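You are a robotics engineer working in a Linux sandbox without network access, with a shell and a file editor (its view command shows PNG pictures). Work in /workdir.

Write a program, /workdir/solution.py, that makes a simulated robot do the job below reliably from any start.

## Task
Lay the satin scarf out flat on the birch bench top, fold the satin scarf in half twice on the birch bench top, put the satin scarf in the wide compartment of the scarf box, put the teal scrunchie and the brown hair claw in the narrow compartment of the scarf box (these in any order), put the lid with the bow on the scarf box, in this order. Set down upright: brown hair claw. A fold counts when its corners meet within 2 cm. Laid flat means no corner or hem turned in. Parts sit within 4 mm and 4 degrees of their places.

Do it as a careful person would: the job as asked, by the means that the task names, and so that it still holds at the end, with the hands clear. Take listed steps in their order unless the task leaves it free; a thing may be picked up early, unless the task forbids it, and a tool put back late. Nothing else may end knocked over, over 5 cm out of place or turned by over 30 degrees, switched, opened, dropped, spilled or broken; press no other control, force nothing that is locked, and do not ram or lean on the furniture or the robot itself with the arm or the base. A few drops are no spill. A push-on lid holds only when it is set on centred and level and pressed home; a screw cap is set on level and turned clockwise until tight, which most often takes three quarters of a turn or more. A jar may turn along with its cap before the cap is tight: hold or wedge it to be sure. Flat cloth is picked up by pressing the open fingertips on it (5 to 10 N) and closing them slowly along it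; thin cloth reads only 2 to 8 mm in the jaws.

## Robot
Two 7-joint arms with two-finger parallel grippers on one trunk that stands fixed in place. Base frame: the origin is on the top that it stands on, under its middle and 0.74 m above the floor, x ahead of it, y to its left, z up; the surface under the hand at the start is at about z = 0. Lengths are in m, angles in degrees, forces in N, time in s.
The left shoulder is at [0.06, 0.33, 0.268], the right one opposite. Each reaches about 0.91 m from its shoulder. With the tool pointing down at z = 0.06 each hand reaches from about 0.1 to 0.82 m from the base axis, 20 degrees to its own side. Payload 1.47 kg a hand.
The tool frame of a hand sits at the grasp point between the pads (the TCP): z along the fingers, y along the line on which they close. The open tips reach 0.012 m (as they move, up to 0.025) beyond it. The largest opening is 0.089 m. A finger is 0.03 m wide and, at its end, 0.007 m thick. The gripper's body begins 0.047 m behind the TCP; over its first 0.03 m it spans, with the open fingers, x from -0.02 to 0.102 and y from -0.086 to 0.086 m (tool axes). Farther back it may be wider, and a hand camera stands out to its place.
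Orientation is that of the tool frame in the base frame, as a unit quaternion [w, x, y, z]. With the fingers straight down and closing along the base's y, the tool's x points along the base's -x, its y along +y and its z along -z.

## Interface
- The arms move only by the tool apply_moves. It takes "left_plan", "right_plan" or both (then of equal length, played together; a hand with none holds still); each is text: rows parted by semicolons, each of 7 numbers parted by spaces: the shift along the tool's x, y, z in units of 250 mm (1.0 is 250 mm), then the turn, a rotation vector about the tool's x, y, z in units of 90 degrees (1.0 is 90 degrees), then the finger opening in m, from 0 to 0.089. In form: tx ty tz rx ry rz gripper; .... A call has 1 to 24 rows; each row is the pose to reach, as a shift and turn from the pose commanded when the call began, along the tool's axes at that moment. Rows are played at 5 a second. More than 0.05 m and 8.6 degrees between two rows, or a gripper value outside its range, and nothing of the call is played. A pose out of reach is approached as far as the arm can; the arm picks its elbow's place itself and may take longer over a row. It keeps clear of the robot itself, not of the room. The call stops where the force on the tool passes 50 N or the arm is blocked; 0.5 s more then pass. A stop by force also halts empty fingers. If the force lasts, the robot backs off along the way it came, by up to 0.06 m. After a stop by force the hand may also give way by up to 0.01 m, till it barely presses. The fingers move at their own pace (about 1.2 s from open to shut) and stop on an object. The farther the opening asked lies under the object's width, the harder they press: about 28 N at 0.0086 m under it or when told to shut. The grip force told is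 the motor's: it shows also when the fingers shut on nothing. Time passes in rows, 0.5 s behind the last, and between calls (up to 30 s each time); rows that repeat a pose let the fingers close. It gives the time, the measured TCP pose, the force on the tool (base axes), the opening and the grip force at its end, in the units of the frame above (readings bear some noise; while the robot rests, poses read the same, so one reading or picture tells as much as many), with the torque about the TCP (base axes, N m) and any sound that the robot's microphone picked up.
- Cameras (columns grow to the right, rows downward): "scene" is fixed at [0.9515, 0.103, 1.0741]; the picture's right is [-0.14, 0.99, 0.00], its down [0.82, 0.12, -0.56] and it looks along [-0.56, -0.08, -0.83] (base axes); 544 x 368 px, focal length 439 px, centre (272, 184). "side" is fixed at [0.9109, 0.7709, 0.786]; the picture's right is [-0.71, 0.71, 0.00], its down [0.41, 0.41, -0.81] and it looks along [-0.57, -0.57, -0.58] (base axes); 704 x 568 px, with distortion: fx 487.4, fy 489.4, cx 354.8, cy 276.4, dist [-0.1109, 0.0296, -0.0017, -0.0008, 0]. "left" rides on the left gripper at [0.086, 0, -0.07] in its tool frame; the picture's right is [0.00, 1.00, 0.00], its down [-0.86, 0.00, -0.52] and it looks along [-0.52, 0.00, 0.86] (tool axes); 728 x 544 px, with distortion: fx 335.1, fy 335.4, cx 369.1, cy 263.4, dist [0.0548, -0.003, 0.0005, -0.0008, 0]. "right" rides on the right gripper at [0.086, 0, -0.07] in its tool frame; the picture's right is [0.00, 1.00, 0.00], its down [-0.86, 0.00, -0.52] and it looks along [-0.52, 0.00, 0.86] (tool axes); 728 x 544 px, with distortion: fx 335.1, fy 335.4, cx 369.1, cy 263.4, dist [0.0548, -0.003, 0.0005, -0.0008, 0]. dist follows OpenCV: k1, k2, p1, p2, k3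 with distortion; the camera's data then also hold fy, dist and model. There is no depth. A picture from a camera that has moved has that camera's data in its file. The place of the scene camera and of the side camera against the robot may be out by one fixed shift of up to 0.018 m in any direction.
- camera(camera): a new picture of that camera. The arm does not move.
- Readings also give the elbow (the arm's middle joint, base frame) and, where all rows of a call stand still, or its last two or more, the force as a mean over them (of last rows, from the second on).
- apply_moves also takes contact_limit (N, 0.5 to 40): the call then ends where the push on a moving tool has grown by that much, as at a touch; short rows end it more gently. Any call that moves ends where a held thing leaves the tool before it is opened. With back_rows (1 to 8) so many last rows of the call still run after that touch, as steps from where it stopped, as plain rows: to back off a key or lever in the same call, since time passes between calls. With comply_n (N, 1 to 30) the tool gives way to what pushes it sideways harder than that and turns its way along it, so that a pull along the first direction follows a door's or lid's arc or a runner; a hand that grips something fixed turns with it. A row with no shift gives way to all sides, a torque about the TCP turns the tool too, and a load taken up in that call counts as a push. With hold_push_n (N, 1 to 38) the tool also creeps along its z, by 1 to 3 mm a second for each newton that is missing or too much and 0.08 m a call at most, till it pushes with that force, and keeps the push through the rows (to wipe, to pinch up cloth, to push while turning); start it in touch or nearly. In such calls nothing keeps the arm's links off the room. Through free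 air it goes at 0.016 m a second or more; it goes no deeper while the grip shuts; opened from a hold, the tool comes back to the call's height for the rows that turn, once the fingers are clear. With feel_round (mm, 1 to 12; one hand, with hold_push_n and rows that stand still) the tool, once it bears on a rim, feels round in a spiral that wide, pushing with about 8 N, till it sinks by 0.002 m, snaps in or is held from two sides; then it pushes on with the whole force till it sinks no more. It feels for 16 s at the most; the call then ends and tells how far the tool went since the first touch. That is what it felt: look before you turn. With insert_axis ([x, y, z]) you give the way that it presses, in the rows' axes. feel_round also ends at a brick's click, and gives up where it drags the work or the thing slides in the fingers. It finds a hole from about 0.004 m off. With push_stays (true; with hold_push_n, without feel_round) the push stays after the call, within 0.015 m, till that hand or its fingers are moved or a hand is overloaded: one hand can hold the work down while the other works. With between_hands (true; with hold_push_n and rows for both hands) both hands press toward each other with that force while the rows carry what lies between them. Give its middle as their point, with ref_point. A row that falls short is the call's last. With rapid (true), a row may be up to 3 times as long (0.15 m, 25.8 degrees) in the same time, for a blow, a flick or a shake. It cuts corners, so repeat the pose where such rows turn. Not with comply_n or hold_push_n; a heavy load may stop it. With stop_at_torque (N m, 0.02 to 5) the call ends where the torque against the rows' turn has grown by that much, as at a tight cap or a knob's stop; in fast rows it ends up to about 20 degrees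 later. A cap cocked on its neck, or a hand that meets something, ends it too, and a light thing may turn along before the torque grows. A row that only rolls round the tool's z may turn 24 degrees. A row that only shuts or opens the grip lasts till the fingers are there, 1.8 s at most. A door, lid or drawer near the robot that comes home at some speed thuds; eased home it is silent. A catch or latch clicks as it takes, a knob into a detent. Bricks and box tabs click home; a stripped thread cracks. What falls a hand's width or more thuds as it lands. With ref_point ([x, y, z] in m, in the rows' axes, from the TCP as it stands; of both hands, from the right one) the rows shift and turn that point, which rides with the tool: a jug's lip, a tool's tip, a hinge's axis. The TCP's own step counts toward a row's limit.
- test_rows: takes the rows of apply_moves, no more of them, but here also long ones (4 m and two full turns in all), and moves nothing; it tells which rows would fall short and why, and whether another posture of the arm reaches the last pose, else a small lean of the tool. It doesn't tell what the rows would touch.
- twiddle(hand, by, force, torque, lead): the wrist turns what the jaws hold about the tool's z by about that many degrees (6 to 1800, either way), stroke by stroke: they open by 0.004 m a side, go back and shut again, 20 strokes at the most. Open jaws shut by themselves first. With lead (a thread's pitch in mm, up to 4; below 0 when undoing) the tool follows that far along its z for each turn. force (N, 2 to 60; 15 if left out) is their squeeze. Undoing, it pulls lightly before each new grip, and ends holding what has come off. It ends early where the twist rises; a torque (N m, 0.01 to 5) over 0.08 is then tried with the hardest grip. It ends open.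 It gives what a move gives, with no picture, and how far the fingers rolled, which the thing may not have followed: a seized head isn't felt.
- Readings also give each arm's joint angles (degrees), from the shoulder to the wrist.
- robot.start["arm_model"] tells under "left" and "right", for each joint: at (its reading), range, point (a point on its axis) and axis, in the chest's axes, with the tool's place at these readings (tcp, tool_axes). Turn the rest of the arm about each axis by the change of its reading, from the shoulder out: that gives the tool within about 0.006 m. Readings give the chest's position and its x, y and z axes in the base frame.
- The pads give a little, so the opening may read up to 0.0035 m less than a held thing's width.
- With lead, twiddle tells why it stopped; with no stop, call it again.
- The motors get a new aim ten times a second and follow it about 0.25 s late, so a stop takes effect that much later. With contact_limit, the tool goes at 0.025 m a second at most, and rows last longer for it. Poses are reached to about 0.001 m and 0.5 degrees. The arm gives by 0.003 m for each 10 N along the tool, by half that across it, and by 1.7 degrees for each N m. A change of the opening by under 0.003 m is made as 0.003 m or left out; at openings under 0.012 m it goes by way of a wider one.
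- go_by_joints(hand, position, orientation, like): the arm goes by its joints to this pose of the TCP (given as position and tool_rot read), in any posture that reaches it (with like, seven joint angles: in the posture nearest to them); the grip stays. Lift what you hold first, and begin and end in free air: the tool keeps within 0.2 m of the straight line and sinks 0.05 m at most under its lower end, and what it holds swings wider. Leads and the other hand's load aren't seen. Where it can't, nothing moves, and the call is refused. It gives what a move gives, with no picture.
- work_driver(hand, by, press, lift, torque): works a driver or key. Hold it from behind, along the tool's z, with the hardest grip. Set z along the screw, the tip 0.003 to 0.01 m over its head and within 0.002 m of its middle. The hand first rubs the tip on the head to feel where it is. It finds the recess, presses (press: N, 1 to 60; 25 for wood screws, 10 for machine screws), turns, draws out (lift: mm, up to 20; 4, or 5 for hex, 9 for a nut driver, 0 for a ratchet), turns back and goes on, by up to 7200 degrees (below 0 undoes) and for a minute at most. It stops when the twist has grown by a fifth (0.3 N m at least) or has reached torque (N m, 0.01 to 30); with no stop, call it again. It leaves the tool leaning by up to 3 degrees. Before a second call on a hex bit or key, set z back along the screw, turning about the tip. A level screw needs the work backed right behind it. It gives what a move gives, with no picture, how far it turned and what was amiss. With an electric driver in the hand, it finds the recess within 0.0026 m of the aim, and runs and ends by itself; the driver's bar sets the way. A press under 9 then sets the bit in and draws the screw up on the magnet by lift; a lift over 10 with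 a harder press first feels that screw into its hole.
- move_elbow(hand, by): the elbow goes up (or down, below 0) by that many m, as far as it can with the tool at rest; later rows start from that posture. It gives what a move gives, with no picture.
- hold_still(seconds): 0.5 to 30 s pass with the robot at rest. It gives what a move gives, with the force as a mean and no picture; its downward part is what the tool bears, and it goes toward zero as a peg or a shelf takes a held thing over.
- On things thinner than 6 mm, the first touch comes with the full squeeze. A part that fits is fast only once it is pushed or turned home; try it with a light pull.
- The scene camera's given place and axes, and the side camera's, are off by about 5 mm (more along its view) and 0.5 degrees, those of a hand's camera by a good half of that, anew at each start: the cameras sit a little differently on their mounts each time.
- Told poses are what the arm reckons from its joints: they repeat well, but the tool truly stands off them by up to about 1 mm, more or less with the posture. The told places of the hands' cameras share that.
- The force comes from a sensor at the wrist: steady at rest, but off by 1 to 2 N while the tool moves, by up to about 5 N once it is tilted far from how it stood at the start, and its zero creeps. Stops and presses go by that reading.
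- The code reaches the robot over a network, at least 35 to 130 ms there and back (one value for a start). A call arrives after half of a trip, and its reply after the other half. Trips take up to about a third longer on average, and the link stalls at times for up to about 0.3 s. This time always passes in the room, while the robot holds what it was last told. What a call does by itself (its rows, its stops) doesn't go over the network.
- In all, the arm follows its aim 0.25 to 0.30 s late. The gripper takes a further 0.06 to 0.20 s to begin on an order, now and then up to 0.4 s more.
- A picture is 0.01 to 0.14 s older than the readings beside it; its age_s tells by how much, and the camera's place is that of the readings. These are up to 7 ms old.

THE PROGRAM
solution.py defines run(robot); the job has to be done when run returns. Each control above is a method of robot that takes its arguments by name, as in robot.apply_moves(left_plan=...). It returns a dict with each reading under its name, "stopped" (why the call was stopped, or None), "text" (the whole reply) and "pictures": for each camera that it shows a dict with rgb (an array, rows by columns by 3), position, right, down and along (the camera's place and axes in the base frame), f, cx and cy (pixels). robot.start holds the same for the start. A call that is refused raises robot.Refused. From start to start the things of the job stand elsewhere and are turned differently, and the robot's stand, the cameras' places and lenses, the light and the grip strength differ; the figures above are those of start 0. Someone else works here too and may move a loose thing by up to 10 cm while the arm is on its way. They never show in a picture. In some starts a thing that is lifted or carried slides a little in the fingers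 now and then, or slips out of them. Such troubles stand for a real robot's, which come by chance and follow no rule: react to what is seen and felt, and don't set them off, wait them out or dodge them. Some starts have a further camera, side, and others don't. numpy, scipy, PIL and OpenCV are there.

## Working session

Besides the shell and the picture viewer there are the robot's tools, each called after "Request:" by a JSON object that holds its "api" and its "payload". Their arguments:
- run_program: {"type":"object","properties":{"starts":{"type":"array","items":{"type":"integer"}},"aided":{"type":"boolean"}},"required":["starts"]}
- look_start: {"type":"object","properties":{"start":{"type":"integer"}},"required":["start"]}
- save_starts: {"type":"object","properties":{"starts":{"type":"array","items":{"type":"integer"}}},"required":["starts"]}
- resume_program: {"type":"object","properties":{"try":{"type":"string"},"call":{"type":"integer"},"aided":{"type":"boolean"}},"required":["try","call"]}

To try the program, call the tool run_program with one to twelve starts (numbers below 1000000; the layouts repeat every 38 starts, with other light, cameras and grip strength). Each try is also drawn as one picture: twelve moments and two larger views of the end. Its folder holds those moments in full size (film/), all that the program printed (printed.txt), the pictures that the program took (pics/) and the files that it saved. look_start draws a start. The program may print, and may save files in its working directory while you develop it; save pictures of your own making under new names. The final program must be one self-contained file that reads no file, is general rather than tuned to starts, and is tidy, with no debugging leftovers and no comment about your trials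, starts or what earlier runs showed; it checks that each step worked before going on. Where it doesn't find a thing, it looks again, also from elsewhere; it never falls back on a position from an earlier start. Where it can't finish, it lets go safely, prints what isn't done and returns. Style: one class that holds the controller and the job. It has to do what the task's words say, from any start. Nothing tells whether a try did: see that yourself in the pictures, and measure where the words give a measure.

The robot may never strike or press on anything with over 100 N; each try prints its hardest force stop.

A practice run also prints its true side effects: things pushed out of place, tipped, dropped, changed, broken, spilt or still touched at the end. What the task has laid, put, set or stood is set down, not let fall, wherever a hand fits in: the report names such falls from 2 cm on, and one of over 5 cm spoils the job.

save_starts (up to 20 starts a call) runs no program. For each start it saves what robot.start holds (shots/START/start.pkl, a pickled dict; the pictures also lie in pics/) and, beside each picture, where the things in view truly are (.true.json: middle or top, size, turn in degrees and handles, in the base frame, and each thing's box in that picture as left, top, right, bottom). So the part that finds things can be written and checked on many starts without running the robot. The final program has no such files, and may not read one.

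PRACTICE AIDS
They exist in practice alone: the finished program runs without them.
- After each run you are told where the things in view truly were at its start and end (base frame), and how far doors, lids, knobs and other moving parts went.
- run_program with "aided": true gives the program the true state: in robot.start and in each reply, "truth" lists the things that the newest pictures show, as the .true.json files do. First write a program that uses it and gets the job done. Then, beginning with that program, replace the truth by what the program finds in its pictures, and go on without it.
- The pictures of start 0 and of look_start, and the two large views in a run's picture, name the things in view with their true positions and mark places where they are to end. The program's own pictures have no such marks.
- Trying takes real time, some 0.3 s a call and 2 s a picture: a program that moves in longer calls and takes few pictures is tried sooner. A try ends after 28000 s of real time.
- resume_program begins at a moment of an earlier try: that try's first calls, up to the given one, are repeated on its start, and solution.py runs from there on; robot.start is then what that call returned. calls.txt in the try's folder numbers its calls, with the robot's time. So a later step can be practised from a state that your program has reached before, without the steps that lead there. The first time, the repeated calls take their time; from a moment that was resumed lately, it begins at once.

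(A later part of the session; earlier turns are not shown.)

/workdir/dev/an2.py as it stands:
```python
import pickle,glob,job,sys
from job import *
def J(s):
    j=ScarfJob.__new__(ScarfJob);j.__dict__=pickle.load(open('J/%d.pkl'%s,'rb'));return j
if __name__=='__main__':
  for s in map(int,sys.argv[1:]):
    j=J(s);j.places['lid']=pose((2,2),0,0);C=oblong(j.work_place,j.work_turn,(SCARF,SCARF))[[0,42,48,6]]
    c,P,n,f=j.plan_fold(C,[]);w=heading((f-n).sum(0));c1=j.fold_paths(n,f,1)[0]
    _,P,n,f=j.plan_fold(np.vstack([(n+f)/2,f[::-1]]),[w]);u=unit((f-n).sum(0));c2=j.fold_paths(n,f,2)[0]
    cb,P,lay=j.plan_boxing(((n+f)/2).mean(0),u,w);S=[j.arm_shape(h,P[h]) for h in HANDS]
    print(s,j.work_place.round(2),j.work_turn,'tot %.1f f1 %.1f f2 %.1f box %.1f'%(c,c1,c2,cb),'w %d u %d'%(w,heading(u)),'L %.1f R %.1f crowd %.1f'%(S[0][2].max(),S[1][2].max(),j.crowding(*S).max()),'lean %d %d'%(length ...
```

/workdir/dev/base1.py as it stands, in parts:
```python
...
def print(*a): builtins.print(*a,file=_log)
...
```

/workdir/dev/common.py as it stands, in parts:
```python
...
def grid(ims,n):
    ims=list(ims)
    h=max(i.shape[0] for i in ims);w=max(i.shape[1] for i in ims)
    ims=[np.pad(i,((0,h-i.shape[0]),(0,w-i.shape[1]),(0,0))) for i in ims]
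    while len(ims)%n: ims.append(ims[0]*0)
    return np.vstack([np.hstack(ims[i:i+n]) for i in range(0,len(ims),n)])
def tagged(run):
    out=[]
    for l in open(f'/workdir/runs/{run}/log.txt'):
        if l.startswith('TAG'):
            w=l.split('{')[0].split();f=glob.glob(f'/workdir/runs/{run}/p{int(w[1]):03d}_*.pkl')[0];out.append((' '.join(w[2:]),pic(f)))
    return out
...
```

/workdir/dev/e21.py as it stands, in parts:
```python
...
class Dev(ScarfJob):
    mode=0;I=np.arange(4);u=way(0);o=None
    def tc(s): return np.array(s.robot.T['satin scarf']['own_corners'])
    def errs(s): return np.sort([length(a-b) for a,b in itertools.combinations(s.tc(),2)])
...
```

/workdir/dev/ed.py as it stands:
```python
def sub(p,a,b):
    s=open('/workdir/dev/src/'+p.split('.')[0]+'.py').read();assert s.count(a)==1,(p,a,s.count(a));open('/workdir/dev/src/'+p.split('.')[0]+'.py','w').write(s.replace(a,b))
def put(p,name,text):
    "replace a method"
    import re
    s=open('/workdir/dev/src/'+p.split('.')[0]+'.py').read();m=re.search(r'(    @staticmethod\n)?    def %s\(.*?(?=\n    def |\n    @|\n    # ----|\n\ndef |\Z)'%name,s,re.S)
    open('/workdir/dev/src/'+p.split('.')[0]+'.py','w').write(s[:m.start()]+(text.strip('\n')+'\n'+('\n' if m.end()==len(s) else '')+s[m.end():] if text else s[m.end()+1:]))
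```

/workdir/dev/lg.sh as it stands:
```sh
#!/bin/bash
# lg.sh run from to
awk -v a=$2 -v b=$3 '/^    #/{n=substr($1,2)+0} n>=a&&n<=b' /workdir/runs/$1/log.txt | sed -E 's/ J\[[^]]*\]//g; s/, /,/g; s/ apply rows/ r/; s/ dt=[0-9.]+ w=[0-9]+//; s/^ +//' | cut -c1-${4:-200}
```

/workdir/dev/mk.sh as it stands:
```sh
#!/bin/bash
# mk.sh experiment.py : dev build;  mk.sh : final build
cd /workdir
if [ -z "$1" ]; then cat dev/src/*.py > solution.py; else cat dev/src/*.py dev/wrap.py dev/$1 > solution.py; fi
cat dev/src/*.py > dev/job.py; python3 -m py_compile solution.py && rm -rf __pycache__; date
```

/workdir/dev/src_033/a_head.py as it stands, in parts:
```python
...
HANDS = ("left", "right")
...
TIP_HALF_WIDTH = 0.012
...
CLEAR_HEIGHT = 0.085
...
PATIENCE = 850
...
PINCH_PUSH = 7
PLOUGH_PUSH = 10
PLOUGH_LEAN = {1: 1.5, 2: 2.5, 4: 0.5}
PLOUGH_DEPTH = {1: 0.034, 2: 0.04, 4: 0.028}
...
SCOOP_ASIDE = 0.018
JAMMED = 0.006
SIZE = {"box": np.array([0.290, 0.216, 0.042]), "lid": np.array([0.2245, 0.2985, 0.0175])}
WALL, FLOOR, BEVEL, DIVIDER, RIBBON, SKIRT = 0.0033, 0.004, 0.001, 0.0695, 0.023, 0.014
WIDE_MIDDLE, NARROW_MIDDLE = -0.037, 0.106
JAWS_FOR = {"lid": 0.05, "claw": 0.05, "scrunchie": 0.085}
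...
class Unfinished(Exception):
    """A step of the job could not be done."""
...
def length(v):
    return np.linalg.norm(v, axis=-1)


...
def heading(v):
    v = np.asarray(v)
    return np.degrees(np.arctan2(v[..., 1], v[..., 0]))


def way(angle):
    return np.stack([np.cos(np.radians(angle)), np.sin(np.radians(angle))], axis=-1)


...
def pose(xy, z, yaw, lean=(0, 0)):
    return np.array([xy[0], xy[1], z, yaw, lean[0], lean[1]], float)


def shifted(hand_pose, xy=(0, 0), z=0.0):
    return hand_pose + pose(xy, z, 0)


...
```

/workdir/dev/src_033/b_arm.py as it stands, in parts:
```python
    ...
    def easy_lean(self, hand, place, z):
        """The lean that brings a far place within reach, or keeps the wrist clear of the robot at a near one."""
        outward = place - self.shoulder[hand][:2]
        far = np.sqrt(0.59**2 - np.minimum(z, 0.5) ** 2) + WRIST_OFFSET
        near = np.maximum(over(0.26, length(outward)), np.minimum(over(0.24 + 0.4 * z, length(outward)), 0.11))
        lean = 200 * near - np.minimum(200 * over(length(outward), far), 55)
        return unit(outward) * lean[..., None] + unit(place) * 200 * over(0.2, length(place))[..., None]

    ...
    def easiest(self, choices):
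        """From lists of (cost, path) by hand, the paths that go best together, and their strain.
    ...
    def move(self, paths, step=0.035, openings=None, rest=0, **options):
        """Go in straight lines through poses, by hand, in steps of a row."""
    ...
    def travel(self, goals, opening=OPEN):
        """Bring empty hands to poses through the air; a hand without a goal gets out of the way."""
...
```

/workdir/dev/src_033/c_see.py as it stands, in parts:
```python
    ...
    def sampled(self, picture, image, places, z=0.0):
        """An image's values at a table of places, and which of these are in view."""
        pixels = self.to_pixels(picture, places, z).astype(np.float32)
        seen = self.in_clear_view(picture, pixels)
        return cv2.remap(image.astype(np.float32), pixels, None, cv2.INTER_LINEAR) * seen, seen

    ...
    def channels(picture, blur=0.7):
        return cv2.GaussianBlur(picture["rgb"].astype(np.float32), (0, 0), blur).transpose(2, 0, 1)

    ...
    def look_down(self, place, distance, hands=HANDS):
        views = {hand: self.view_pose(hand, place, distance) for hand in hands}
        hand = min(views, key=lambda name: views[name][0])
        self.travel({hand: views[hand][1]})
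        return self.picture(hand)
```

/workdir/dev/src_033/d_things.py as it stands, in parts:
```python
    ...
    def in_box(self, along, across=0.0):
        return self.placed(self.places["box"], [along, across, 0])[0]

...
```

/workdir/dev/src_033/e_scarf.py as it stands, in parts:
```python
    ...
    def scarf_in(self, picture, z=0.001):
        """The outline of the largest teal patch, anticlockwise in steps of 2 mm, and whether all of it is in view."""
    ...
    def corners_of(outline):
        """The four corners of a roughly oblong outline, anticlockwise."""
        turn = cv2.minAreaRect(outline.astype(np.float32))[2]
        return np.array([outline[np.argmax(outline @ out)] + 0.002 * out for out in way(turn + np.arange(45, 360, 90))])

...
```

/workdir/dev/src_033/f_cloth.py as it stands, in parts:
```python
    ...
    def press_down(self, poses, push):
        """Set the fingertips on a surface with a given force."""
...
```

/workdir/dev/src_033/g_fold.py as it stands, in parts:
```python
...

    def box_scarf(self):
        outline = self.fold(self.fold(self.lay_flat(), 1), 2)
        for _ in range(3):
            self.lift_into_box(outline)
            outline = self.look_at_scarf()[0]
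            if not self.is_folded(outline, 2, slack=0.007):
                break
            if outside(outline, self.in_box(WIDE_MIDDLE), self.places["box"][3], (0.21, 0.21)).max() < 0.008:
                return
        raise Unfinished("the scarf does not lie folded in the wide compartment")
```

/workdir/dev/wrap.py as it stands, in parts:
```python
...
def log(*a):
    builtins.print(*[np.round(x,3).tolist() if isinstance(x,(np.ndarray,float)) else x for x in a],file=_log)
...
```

View /workdir/dev/m.png

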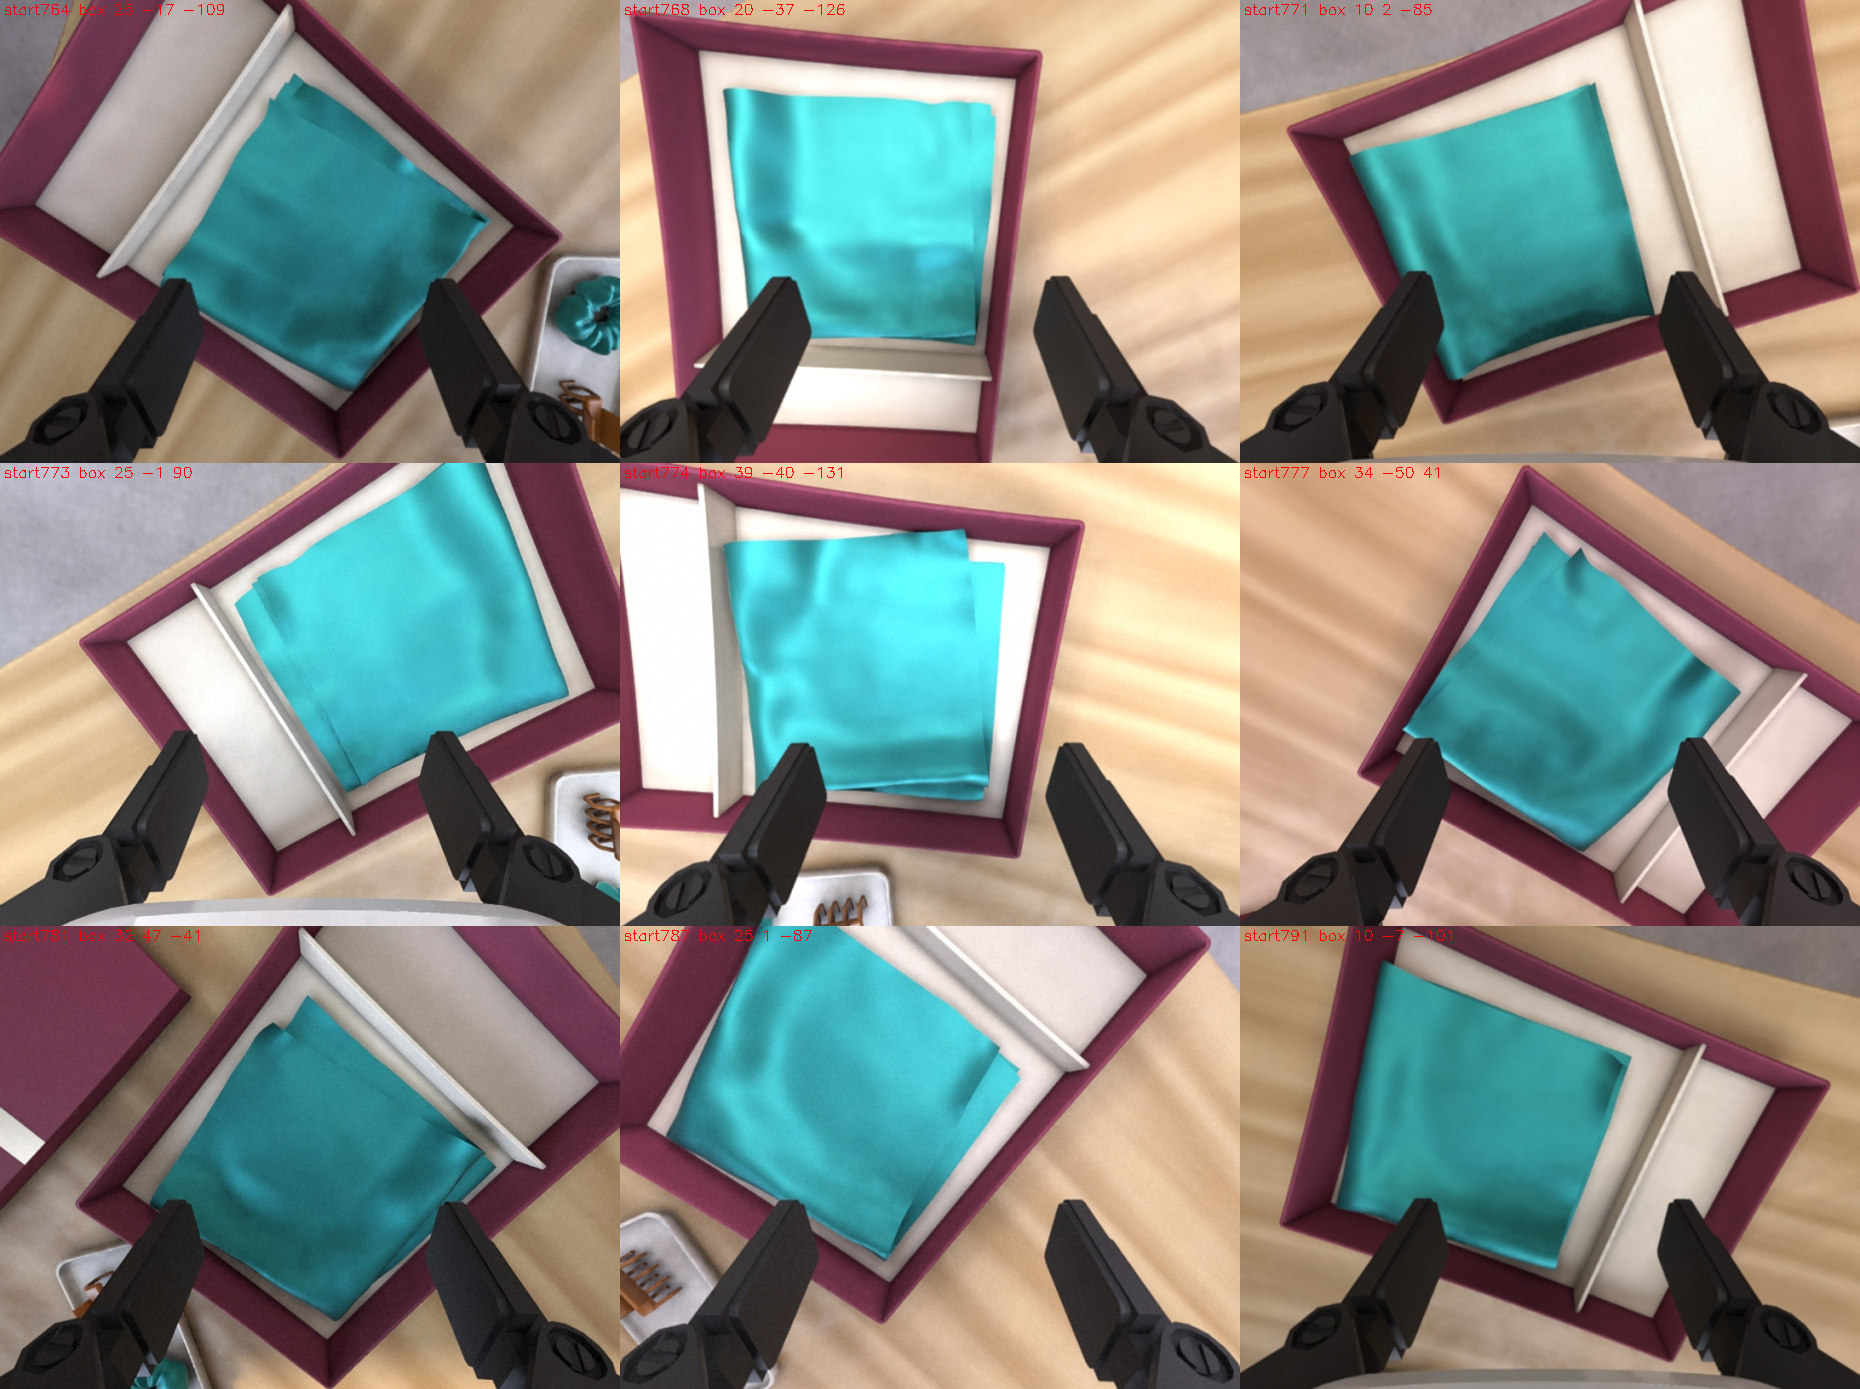

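```bash
cd /workdir/dev; cat src/c_see.py; sed -n 1,40p common.py | cut -c1-220; sed -E 's/stops so far: [0-9]+, the hardest at [0-9]+ N( \/ )?//' ../runs/033_start764/log.txt | grep -E '^(OFF|HELD|FOLD|ERR|   ! [0-9]+ [a-z])' | cut -c1-170
```

```text
    # ---- Seeing

    def picture(self, camera):
        return dict(self.robot.camera(camera=camera)["pictures"][camera], camera=camera,
                    gap=self.state.get(camera + "_finger_gap"))

    def lens(self, picture):
        """The camera's place and axes, corrected for how it sits on its mount, and its matrix and distortion."""
        mount = self.mount[picture["camera"]]
        axes = np.column_stack([picture["right"], picture["down"], picture["along"]])
        matrix = np.array([[picture["f"], 0, picture["cx"]], [0, picture.get("fy", picture["f"]), picture["cy"]],
                           [0, 0, 1]])
        return (picture["position"] + axes @ mount[:3], axes @ cv2.Rodrigues(mount[3:])[0], matrix,
                np.array(picture.get("dist", np.zeros(5)), float))

    def rays(self, picture, pixels):
        """The directions of pixels in the camera's axes."""
        flat = cv2.undistortPoints(np.array(pixels, float).reshape(-1, 1, 2), *self.lens(picture)[2:])[:, 0]
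        return np.c_[flat, np.ones(len(flat))]

    def on_level(self, picture, pixels, z=0.0):
        place, axes = self.lens(picture)[:2]
        rays = self.rays(picture, pixels) @ axes.T
        return place[:2] + rays[:, :2] * (z - place[2]) / np.minimum(rays[:, 2:], -0.02)

    def to_pixels(self, picture, places, z=0.0):
        place, axes, matrix, (k1, k2, p1, p2, k3) = self.lens(picture)
        seen = (np.asarray(places) - place[:2]) @ axes[:2] + np.multiply.outer(z - place[2], axes[2])
        x, y = np.moveaxis(seen[..., :2] / np.maximum(seen[..., 2:], 1e-3), -1, 0)
        square = np.minimum(x * x + y * y, 3)
        gain = 1 + square * (k1 + square * (k2 + square * k3)) + np.clip(2 * p1 * y + 2 * p2 * x, -0.1, 0.1)
        return np.stack([x * gain + p2 * square, y * gain + p1 * square], axis=-1) * matrix.diagonal()[:2] + matrix[:2, 2]

    @staticmethod
    def in_clear_view(picture, pixels):
        """Which pixels lie inside the picture and, for a hand's camera, off its fingers."""
        rows, columns = picture["rgb"].shape[:2]
        x, y, gap = pixels[..., 0], pixels[..., 1], picture["gap"]
        inside = (x > 1) & (x < columns - 2) & (y > 1) & (y < rows - 2)
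        if gap is None:
            return inside
        aside, below = np.abs(x - picture["cx"]) / picture["f"], (y - picture["cy"]) / picture["f"]
        fingers = (below > 0.08 + 0.68 * gap) & (aside > 3.4 * gap) & (aside < 4.8 * gap + 1.1 * below)
        return inside & (below < 0.72) & ~fingers

    def sampled(self, picture, image, places, z=0.0):
        """An image's values at a table of places, and which of these are in view."""
        pixels = self.to_pixels(picture, places, z).astype(np.float32)
        seen = self.in_clear_view(picture, pixels)
        return cv2.remap(image.astype(np.float32), pixels, None, cv2.INTER_LINEAR) * seen, seen

    @staticmethod
    def channels(picture, blur=0.7):
        return cv2.GaussianBlur(picture["rgb"].astype(np.float32), (0, 0), blur).transpose(2, 0, 1)

    def teal(self, picture):
        red, green, blue = self.channels(picture)
        return (np.minimum(green, blue) - red > 0.2 * (green + 15)) & (blue < 1.5 * green)

    def maroon(self, picture):
        red, green, blue = self.channels(picture) + 8
        return (red > 1.2 * green) & (blue > 1.05 * green)

    def brown(self, picture):
        red, green, blue = self.channels(picture) + 8
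        mask = ndimage.binary_opening((red > 1.24 * green) & (blue < 0.8 * green) & (red > 2 * blue))
        glint = 2 * int(0.005 * picture["f"] / picture["position"][2]) + 3
        return cv2.morphologyEx(np.uint8(mask), cv2.MORPH_CLOSE, cv2.getStructuringElement(cv2.MORPH_ELLIPSE, (glint, glint)))

    def wood(self, picture):
        red, green, blue = self.channels(picture, 1.2) + 8
        return (red > 0.95 * green) & (red < 1.45 * green) & (blue < 0.905 * green) & (red > 1.12 * blue) & (green > 45)

    @staticmethod
    def blobs(mask):
        found = cv2.findContours(mask.astype(np.uint8), cv2.RETR_EXTERNAL, cv2.CHAIN_APPROX_NONE)[0]
        return [contour[:, 0] for contour in found if len(contour) > 8]

    @staticmethod
    def area(outline):
        return cv2.contourArea(outline.astype(np.float32))

    def view_pose(self, hand, place, distance, yaws=range(-180, 180, 15)):
        """The easiest pose, and its strain, that shows a place from above in the part of the picture free of fingers."""
        yaws, tilts = np.array(list(itertools.product(yaws, (0, 10, -10, 20, -20))), float).T
        leans = tilts[:, None] * way(self.bearing(hand, place)) + heading(SIGHT[::-2]) * way(yaws)
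        poses = np.c_[np.zeros((len(yaws), 3)), yaws, leans]
        poses[:, :3] = np.r_[place, 0] - self.rotation(poses).apply(CAMERA + distance * SIGHT)
        poses[:, 3] = self.bearing(hand, poses) + wrap(yaws - self.bearing(hand, poses))
        shape = self.arm_shape(hand, poses)
        strain = (shape[2] + self.crowding(shape, self.resting_shape(OTHER[hand])) + 0.1 * np.abs(tilts)
                  + 0.002 * np.abs(poses[:, 3] - self.aim[hand][3]) + self.unrest * self.chance.random(len(poses)))
        return strain.min(), poses[strain.argmin()]

    def look_down(self, place, distance, hands=HANDS):
        views = {hand: self.view_pose(hand, place, distance) for hand in hands}
        hand = min(views, key=lambda name: views[name][0])
        self.travel({hand: views[hand][1]})
        return self.picture(hand)

import pickle,numpy as np,json,sys,cv2,glob
def load(s):
    d=pickle.load(open(f'/workdir/shots/{s}/start.pkl','rb'))
    T={}
    for f in glob.glob(f'/workdir/shots/{s}/pics/*.true.json'):
        for t in json.load(open(f))['things']: T[t['name']]=t
    return d,T
def grid(ims,n):
    ims=list(ims)
    h=max(i.shape[0] for i in ims);w=max(i.shape[1] for i in ims)
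    ims=[np.pad(i,((0,h-i.shape[0]),(0,w-i.shape[1]),(0,0))) for i in ims]
    while len(ims)%n: ims.append(ims[0]*0)
    return np.vstack([np.hstack(ims[i:i+n]) for i in range(0,len(ims),n)])
def tagged(run):
    out=[]
    for l in open(f'/workdir/runs/{run}/log.txt'):
        if l.startswith('TAG'):
            w=l.split('{')[0].split();f=glob.glob(f'/workdir/runs/{run}/p{int(w[1]):03d}_*.pkl')[0];out.append((' '.join(w[2:]),pic(f)))
    return out
def pic(f):
    p=pickle.load(open(f,'rb'));p['rgb']=cv2.imread(f[:-3]+'png')[...,::-1].copy();p['file']=f;p.setdefault('gap',.088);return p
S18=(0,7,8,14,16,17,21,23,24,26,27,86)
   ! 13 left hand out of reach, approached as far as the arm can: row 1
   ! 18 right hand out of reach, approached as far as the arm can: row 1
   ! 21 right hand out of reach, approached as far as the arm can: row 1
   ! 34 right hand out of reach, approached as far as the arm can: row 1
   ! 37 right hand out of reach, approached as far as the arm can: row 1
   ! 40 right hand out of reach, approached as far as the arm can: row 1
   ! 48 stopped in row 3 (right hand): the force on the tool changed by as much as was asked; the commanded pose now lies on the row's line, as far along as the tool got
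   ! 49 stopped in row 3 (right hand): the force on the tool changed by as much as was asked; the commanded pose now lies on the row's line, as far along as the tool got
FOLD 1 dz 0 t=122 #74 87 9.8 [-344 3 -341 2][-170 -177 169 175]
OFF o[-3 0][2 -2] 
HELD 2.0 2.0
OFF o[11 -6][-18 -17] [-168 -11 -169 13][-160 -194 165 156]
ERR fold1 True 16 [353 165 357 162] 0.98 [1 -3 8 11][-183 -195 160 155]
ERR z [9 0 8 1] at 
FOLD 2 dz 0 t=153 #97 -3 9.4 [-349 -354 -10 2][85 82 86 83]
OFF o[-1 0][2 -2] 
   ! 103 stopped in row 4 (left hand): the force on the tool changed by as much as was asked; the commanded pose now lies on the row's line, as far along as the tool got
   ! 106 stopped in row 9 (left hand): the force on the tool passed its limit at 50 N (the readings are from after the stop); the commanded pose is now the measured one
HELD 3.1 2.8
OFF o[-12 -4][23 14] [-175 -175 -26 -10][79 71 107 102]
ERR fold2 True 37 [171 168 180 170] 1.02 [-13 5 -22 -8][105 93 117 112]
ERR z [8 0 0 0] at 
   ! 124 left hand out of reach, approached as far as the arm can: row 1 / 
HELD 2.5
   ! 146 left hand out of reach, approached as far as the arm can: row 1 / 
ERR box True 25 [173 175 175 178] 1.03 [-16 8 0 8][1 -6 2 3]
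ERR z [10 5 5 4] at [2 -4]
```

```bash
cd /workdir/dev; ./lg.sh 033_start764 76 92 200 | grep -E '^(#|pic)' | sed 's/gap //g'; echo; ./lg.sh 033_start764 101 112 200 | grep -E '^(#|pic)'| sed 's/gap //g'
cat > v9.py <<'E'
from common import *
from an2 import *
def shortfall(self,picture,corner,outward,along):
    depths=np.arange(-0.006,0.046,0.0005);runs=np.arange(0.012,0.1,0.001)[:,None,None]
    shade=np.log(self.channels(picture,0.8)[1]+10);best=[];prof=[]
    for slant in np.arange(-0.28,0.13,0.02):
        strip=self.sampled(picture,shade,corner+runs*(along-slant*outward)-depths[:,None]*outward,FLOOR+0.003)[0]
        teal=self.sampled(picture,ndimage.binary_erosion(self.teal(picture),iterations=5),corner+runs*(along-slant*outward)-depths[:,None]*outward,FLOOR+0.003)[0]>.9
        g=ndimage.gaussian_filter(strip,(3,1),order=(0,1))*teal
        step=np.abs(g-ndimage.median_filter(g,(1,19)))*teal
        prof.append(np.percentile(step,30,axis=0))
    prof=np.array(prof)*1e3;return depths,prof
ims=[]
for d in sorted(glob.glob('/workdir/runs/03[23]*')):
    r=d.split('/')[-1]
    for tag,p in tagged(r):
        if tag.startswith('box'):
            j=J(0);j.mount={k:np.zeros(6) for k in j.mount};j.places={};w=tag.split();a,u=way(float(w[2])),way(float(w[3]))
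            o=j.scarf_in(p,FLOOR+.003)[0];c=j.corners_of(o);k=c[np.argmax(c@(a+u))]
            C=np.array(p['truth']['satin scarf']['own_corners']);t=np.sort((C[:,:2]@u).max()-C[:,:2]@u)
            D,P=shortfall(j,p,k,u,-a);q=P.max(0);i=q.argmax();pk=[(round(D[n]*1e3),round(float(q[n]),1)) for n in np.flatnonzero((q==ndimage.maximum_filter1d(q,9))&(q>.8))]
            print(r,w[1],np.int32(t*1e3),'best %.0f'%(D[i]*1e3),pk)
            G=k+np.arange(-.02,.12,.0005)[:,None,None]*-a-np.arange(-.01,.05,.0005)[:,None]*u
            s=j.sampled(p,p['rgb'][...,1],G,FLOOR+.003)[0];m=np.median(s[60:,40:]);im=cv2.cvtColor(np.uint8(np.clip(128+(s-m)*2,0,255)),8);x=int((D[i]+.01)/.0005);cv2.line(im,(x,0),(x,30),(0,0,255));cv2.putText(im,r[2]+r[-3:],(3,275),0,.5,(0,0,255),1);ims.append(im)
cv2.imwrite('m.png',cv2.resize(grid(ims,8),None,fx=1.6,fy=1.6))
E
python3 v9.py
```

```text
#78 r 3  t=128 |l [0.235,-0.266,0.076] F[-0.2,-0.2,0.2] 0.0451/0.2 |r [0.543,-0.276,0.075] F[-0.4,0.8,-0.5] 0.0448/0.0
#79 r 2  t=130 |l [0.239,-0.264,0.04] F[-0.3,-0.3,0.6] 0.0451/0.0 |r [0.543,-0.277,0.039] F[-0.2,0.7,-0.6] 0.0448/0.0
#80 r 4 {'contact_limit': 14} t=131 |l [0.239,-0.265,0.025] F[-1.2,0.3,4.9] 0.0451/0.2 |r [0.543,-0.276,0.024] F[-3.4,-0.1,6.6] 0.0451/1.5
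#81 r 1  t=132 |l [0.239,-0.265,0.025] F[-0.9,0.8,6.8] 0.0451/0.9 |r [0.543,-0.276,0.024] F[-2.9,0.0,6.3] 0.0451/0.2
#82 r 1  t=132 |l [0.239,-0.265,0.025] F[-1.2,0.6,8.1] 0.0451/0.5 |r [0.544,-0.276,0.024] F[-3.1,-0.3,8.1] 0.0451/0.7
#83 r 10  t=136 |l [0.24,-0.244,0.026] F[-0.3,-1.1,7.2] 0.002/7.7 |r [0.546,-0.254,0.026] F[-0.5,0.1,8.2] 0.002/9.1
#84 r 2  t=137 |l [0.239,-0.241,0.034] F[-0.4,-0.6,0.3] 0.002/7.5 |r [0.543,-0.254,0.035] F[-0.5,1.1,-0.5] 0.002/9.7
#85 r 3  t=138 |l [0.24,-0.212,0.068] F[0.1,-0.3,0.2] 0.002/8.1 |r [0.544,-0.225,0.068] F[-0.3,0.5,-0.4] 0.002/9.6
pic 86 left [[0.597,0.046,0.0],[0.247,0.077,0.001],[0.23,-0.212,0.045],[0.551,-0.225,0.058]] 0.82 0.069
pic 87 right [[0.597,0.046,0.0],[0.247,0.077,0.001],[0.23,-0.212,0.045],[0.551,-0.225,0.058]] 0.82 0.069
#88 r 7  t=140 |l [0.242,-0.101,0.182] F[-0.3,-0.5,0.1] 0.002/8.3 |r [0.55,-0.111,0.183] F[-0.3,0.8,-0.8] 0.002/9.0
pic 89 left [[0.596,0.044,0.0],[0.247,0.08,0.001],[0.232,-0.101,0.159],[0.557,-0.112,0.173]] 0.51 0.184
pic 90 right [[0.596,0.044,0.0],[0.247,0.08,0.001],[0.232,-0.101,0.16],[0.557,-0.112,0.174]] 0.51 0.185
#91 r 11  t=143 |l [0.257,0.031,0.059] F[0.9,-1.1,-0.2] 0.002/7.4 |r [0.569,0.003,0.058] F[-0.9,0.8,0.3] 0.002/9.3
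#92 r 3 {'contact_limit': 10} t=146 |l [0.257,0.054,0.033] F[1.3,-1.2,-0.1] 0.002/7.7 |r [0.57,0.026,0.032] F[-1.7,0.5,-0.3] 0.0025/9.2

#101 r 3  t=157 |l [0.254,0.06,0.078] F[0.7,-1.6,-0.3] 0.0512/0.0 |r [0.246,-0.073,0.077] F[-0.7,1.0,-0.4] 0.0504/0.0
#102 r 2  t=158 |l [0.254,0.06,0.041] F[0.6,-1.4,-0.8] 0.0512/0.0 |r [0.246,-0.073,0.04] F[-0.4,0.4,-0.7] 0.0504/0.1
#103 r 4 {'contact_limit': 14} t=160 |l [0.254,0.06,0.027] F[0.3,-0.2,4.1] 0.0512/0.7 |r [0.246,-0.072,0.024] F[-0.5,0.9,0.6] 0.0507/0.1
#104 r 1  t=161 |l [0.254,0.06,0.027] F[-0.8,-0.1,8.8] 0.0515/2.1 |r [0.246,-0.073,0.024] F[-0.8,1.2,4.5] 0.0507/1.0
#105 r 1  t=162 |l [0.254,0.06,0.027] F[-0.8,-0.2,8.7] 0.0521/1.8 |r [0.245,-0.072,0.023] F[-2.1,-0.3,10.0] 0.0515/2.6
#106 r 12  t=164 |l [0.267,0.061,0.029] F[1.4,-1.2,1.2] 0.0048/1.8 |r [0.261,-0.072,0.026] F[-0.5,1.0,0.9] 0.014/0.0
#107 r 1  t=170 |l [0.266,0.06,0.029] F[1.2,-1.7,2.4] 0.0031/7.5 |r [0.261,-0.072,0.026] F[-0.7,0.7,0.2] 0.0028/6.2
#108 r 2  t=171 |l [0.265,0.061,0.042] F[0.5,-1.7,-0.9] 0.0031/7.5 |r [0.261,-0.073,0.04] F[-0.8,0.9,-0.5] 0.0028/6.7
#109 r 3  t=172 |l [0.307,0.057,0.071] F[0.5,-1.8,-0.7] 0.0031/7.2 |r [0.3,-0.077,0.069] F[-0.9,0.7,-0.3] 0.0028/6.0
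pic 110 left [[0.587,0.072,0.0],[0.308,0.069,0.044],[0.307,0.061,0.057],[0.572,0.078,0.009]] 0.41 0.062
pic 111 right [[0.587,0.072,0.0],[0.307,0.069,0.044],[0.306,0.061,0.057],[0.572,0.078,0.009]] 0.41 0.062
#112 r 7  t=175 |l [0.421,0.048,0.188] F[0.4,-1.8,-0.7] 0.0031/7.3 |r [0.417,-0.084,0.188] F[-0.4,0.7,-1.0] 0.0028/6.7
pic 113 left [[0.587,0.072,0.0],[0.421,0.06,0.162],[0.42,0.052,0.175],[0.572,0.078,0.009]] 0.26 0.181
pic 114 right [[0.587,0.072,0.0],[0.421,0.06,0.162],[0.421,0.052,0.175],[0.572,0.078,0.009]] 0.26 0.181
032_start760 22 [0 5 6 9] best 6 [(6, 9.5), (8, 8.2), (22, 0.9), (27, 1.4), (30, 0.9), (33, 0.8)]
032_start764 22 [ 0  0  6 10] best 12 [(12, 85.4), (18, 28.0), (33, 2.2), (42, 0.9), (46, 4.5)]
032_start768 23 [ 0  0  2 21] best 20 [(0, 1.7), (9, 0.8), (20, 5.9)]
032_start771 8 [0 2 4 6] best 4 [(4, 3.5)]
032_start773 24 [ 0  1  1 20] best 21 [(3, 0.8), (14, 1.4), (21, 2.1)]
032_start781 53 [ 0  7 16 49] best 4 [(-6, 6.5), (1, 11.2), (4, 12.5), (16, 3.3), (30, 0.9), (34, 1.2), (39, 1.0), (42, 1.0), (46, 1.3)]
032_start784 13 [0 1 4 6] best 9 [(9, 11.3), (15, 1.8), (21, 0.8)]
032_start784 21 [ 0  2  5 12] best 13 [(5, 22.3), (13, 35.1), (29, 1.2), (46, 1.1)]
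032_start784 29 [ 0  6  8 12] best -6 [(-6, 3.8), (-2, 1.3), (46, 2.7)]
032_start787 23 [ 0  3  4 13] best -0 [(0, 10.3), (11, 6.8), (20, 3.0), (28, 1.6), (37, 1.1), (40, 0.8), (42, 1.0)]
032_start791 33 [ 0  2 22 29] best 28 [(5, 4.9), (20, 3.9), (28, 11.8), (39, 1.1), (42, 1.4), (46, 2.1)]
033_start764 25 [ 0  0  8 23] best 21 [(-6, 0.8), (-2, 1.0), (3, 1.4), (13, 2.9), (21, 3.8), (28, 1.0), (32, 1.1), (40, 1.4)]
033_start768 20 [ 0  2  4 19] best 14 [(14, 3.3), (19, 1.3), (22, 1.0)]
033_start771 10 [0 0 2 6] best 7 [(7, 7.0), (12, 2.4), (15, 1.2)]
033_start773 25 [ 0  3 19 23] best 20 [(2, 1.8), (8, 0.8), (20, 7.5), (24, 3.5), (41, 1.3), (45, 0.9)]
033_start774 39 [ 0  0  1 33] best 25 [(25, 2.7)]Traceback (most recent call last):
  File "/workdir/dev/v9.py", line 19, in <module>
    o=j.scarf_in(p,FLOOR+.003)[0];c=j.corners_of(o);k=c[np.argmax(c@(a+u))]
                                    ~~~~~~~~~~~~^^^
  File "/workdir/dev/job.py", line 776, in corners_of
    turn = cv2.minAreaRect(outline.astype(np.float32))[2]
                           ^^^^^^^^^^^^^^
AttributeError: 'NoneType' object has no attribute 'astype'
```

View /workdir/dev/m.png

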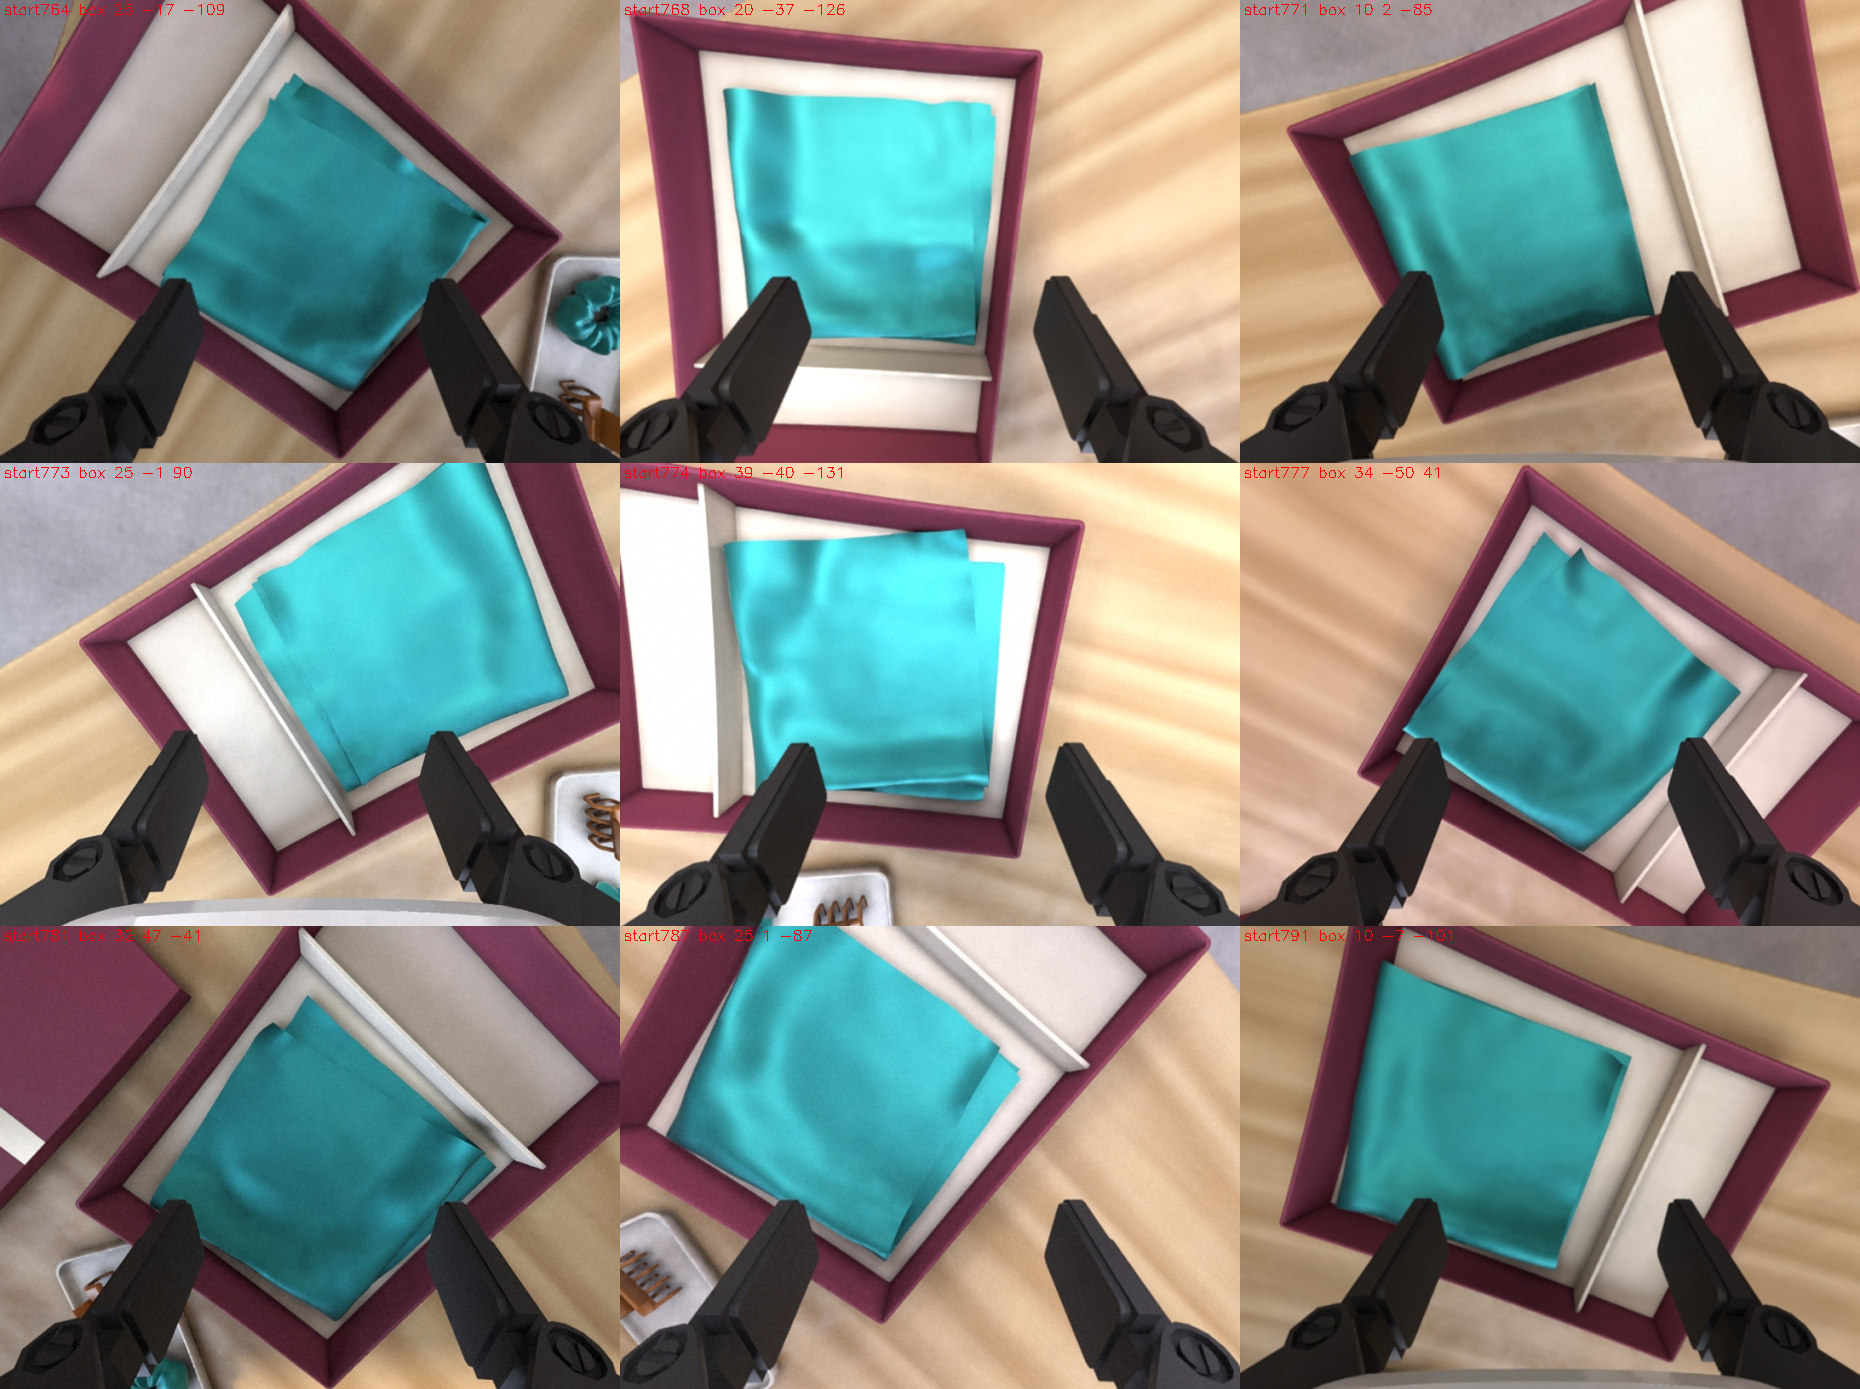

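```bash
cd /workdir/dev; grep -h '^OFF' ../runs/03[123]_*/log.txt | grep -E '\] \[' | grep -E '^OFF o\[[^]]*(1[2-9]|[23][0-9])|^OFF o\[[^]]*\]\[[^]]*(1[2-9]|[23][0-9])'
python3 - <<'E'
from ed import *
sub('g_fold','''    def box_scarf(self):''','''    def top_hem_lag(self, picture, corner, outward, along):
        """How far the top layer's hem, a faint straight step in the shading, lies back from the loose corner."""
        depths, runs, lines = np.arange(-0.004, 0.04, 0.0005), np.arange(0.012, 0.08, 0.001), []
        shade = np.log(self.channels(picture, 0.8)[1] + 10)
        cloth = ndimage.binary_erosion(self.teal(picture), iterations=5)
        for slant in np.arange(-0.12, 0.32, 0.02):
            places = corner + runs[:, None, None] * (along + slant * outward) - depths[:, None] * outward
            on_cloth = self.sampled(picture, cloth, places, BOXED_TOP)[0] > 0.9
            slope = ndimage.gaussian_filter(self.sampled(picture, shade, places, BOXED_TOP)[0], (3, 1), order=(0, 1))
            steps = np.abs(slope - ndimage.median_filter(slope * on_cloth, (1, 19))) * on_cloth
            lines.append(np.percentile(steps, 30, axis=0))
        sharpness = np.max(lines, axis=0)
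        return depths[sharpness > max(0.002, sharpness.max() / 2)].max(initial=0)

    def stroke(self, place, shift):
        """Slide the boxed scarf's top layer along under the shut fingertips."""
        plans = []
        for hand in HANDS:
            lean = self.easy_lean(hand, place, 0)
            z = BOXED_TOP + TIP_HALF_WIDTH * np.sin(np.radians(length(lean))) / 2
            plans.append(self.easiest({hand: [(0, pose(place, z, heading(shift) + turn, lean)) for turn in (0, 90)]}))
        (hand, (start,)), = min(plans, key=lambda plan: plan[0])[1].items()
        self.travel({hand: shifted(start, z=CLEAR_HEIGHT)}, 0.0)
        self.press_down({hand: start}, STROKE_PUSH)
        self.move({hand: shifted(self.aim[hand], shift)}, step=0.004, contact_limit=10)
        self.move({hand: [shifted(self.aim[hand], z=z) for z in (0.006, 0.02, CLEAR_HEIGHT)]})

    def smooth_scarf(self):
        """Stroke the top layer out to the loose corner where it has slid back; gives how far it still lags."""
        aside, outward = way(self.fold_ways)
        for strokes in itertools.count():
            picture = self.look_down(self.in_box(WIDE_MIDDLE) + 0.045 * (aside + outward), 0.22)
            outline = self.scarf_in(picture, BOXED_TOP)[0]
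            if outline is None:
                raise Unfinished("the scarf is not in the box")
            corner = outline[np.argmax(outline @ (aside + 2 * outward))]
            lag = self.top_hem_lag(picture, corner, outward, -aside)
            if lag < 0.012 or strokes == 3:
                return lag
            self.stroke(corner - (lag + 0.03) * outward - 0.03 * aside, lag * outward)

    def box_scarf(self):''')
sub('g_fold','''(0.21, 0.21)).max() < 0.008:
                return
''','''(0.21, 0.21)).max() < 0.008:
                if self.smooth_scarf() > CORNERS_MEET:
                    if self.state["time_s"] < PATIENCE / 2:
                        break
                    print("Not quite done: the corners of the scarf have slid over 2 cm apart in the box.")
                return
''')
sub('a_head','JAMMED = 0.006\n','JAMMED = 0.006\nBOXED_TOP = 0.007\nCORNERS_MEET = 0.02\n')
sub('a_head','PLOUGH_PUSH = 10\n','STROKE_PUSH = 4\nPLOUGH_PUSH = 10\n')
E
./mk.sh e21.py; cat > v10.py <<'E'
from common import *
from an2 import *
import time
ims=[]
for d in sorted(glob.glob('/workdir/runs/03[23]*')):
    r=d.split('/')[-1]
    for tag,p in tagged(r):
        if tag.startswith('box') or tag.startswith('fold2'):
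            l=int(r[-3:])%38;j=J(l if l!=4 else 3);j.mount={k:np.zeros(6) for k in j.mount};j.places={};w=tag.split();a,u=way(float(w[2])),way(float(w[3]))
            o=j.scarf_in(p,BOXED_TOP)[0];k=o[np.argmax(o@(a+2*u))]
            C=np.array(p['truth']['satin scarf']['own_corners']);t=np.sort((C[:,:2]@u).max()-C[:,:2]@u);t0=time.time()
            g=j.top_hem_lag(p,k,u,-a)
            print(r,w[0],w[1],np.int32(t*1e3),'lag %.0f'%(g*1e3),'%.2fs'%(time.time()-t0))
E
python3 v10.py
```

```text
OFF o[12 14][5 -4] [-166 12 -169 12][-167 -170 172 170]
OFF o[13 7][6 0] [-170 8 -169 5][-170 -171 175 175]
OFF o[-8 -18][-19 -21] [-177 -178 -10 -12][82 83 60 57]
OFF o[12 5][0 -3] [-172 8 -170 7][-169 -175 170 169]
OFF o[17 0][-6 0] [-174 -174 -26 -25][84 76 119 91]
OFF o[0 10][13 10] [-177 -177 -8 -1][82 79 101 96]
OFF o[12 12][10 6] [-170 -170 12 9][-82 -85 -77 -79]
OFF o[11 -6][-18 -17] [-168 -11 -169 13][-160 -194 165 156]
OFF o[-12 -4][23 14] [-175 -175 -26 -10][79 71 107 102]
OFF o[0 3][-18 -15] [-173 -173 -7 -7][-81 -84 -101 -95]
OFF o[3 15][11 10] [-166 -167 -6 -8][84 82 97 99]
OFF o[12 11][1 0] [-166 12 -171 -1][-173 -170 173 173]
OFF o[12 11][0 -4] [-165 6 -166 10][-168 -171 171 166]
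OFF o[11 14][1 2] [-170 -170 8 6][78 84 88 84]
OFF o[12 4][0 -2] [-172 8 -168 10][-174 -175 175 168]
OFF o[10 13][5 0] [-168 11 -172 3][-171 -173 171 176]
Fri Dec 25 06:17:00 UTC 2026
032_start760 fold2 18 [0 2 2 8] lag 6 0.06s
032_start760 box 22 [0 5 6 9] lag 8 0.06s
032_start764 fold2 15 [0 4 5 9] lag 10 0.06s
032_start764 box 22 [ 0  0  6 10] lag 12 0.06s
032_start767 fold2 12 [ 0  0  3 11] lag 12 0.06s
032_start768 fold2 20 [ 0  2  5 17] lag 15 0.06s
032_start768 box 23 [ 0  0  2 21] lag 23 0.06s
032_start771 fold2 9 [0 2 4 9] lag 8 0.06s
032_start771 box 8 [0 2 4 6] lag 6 0.06s
032_start773 fold2 20 [ 0  8  8 14] lag 14 0.07s
032_start773 box 24 [ 0  1  1 20] lag 0 0.07s
032_start781 fold2 11 [0 2 4 9] lag 10 0.06s
032_start781 box 53 [ 0  7 16 49] lag 3 0.07s
032_start784 fold2 18 [ 0  0  1 11] lag 11 0.06s
032_start784 box 13 [0 1 4 6] lag 8 0.06s
032_start784 box 21 [ 0  2  5 12] lag 16 0.06s
032_start784 box 29 [ 0  6  8 12] lag 40 0.06s
032_start787 fold2 17 [ 0  1  2 10] lag 12 0.05s
032_start787 box 23 [ 0  3  4 13] lag 0 0.06s
032_start791 fold2 20 [ 0  4  5 14] lag 13 0.06s
032_start791 box 33 [ 0  2 22 29] lag 28 0.06s
033_start764 box 25 [ 0  0  8 23] lag 22 0.07s
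033_start768 box 20 [ 0  2  4 19] lag 18 0.07s
033_start771 box 10 [0 0 2 6] lag 8 0.06s
033_start773 box 25 [ 0  3 19 23] lag 20 0.06s
033_start774 box 39 [ 0  0  1 33] lag 25 0.06s
033_start777 box 34 [ 0  1  3 28] lag 22 0.06s
033_start781 box 32 [ 0  0  0 27] lag 30 0.06s
033_start787 box 25 [ 0  2  4 24] lag 27 0.06s
033_start791 box 10 [0 1 3 6] lag 7 0.06s
```

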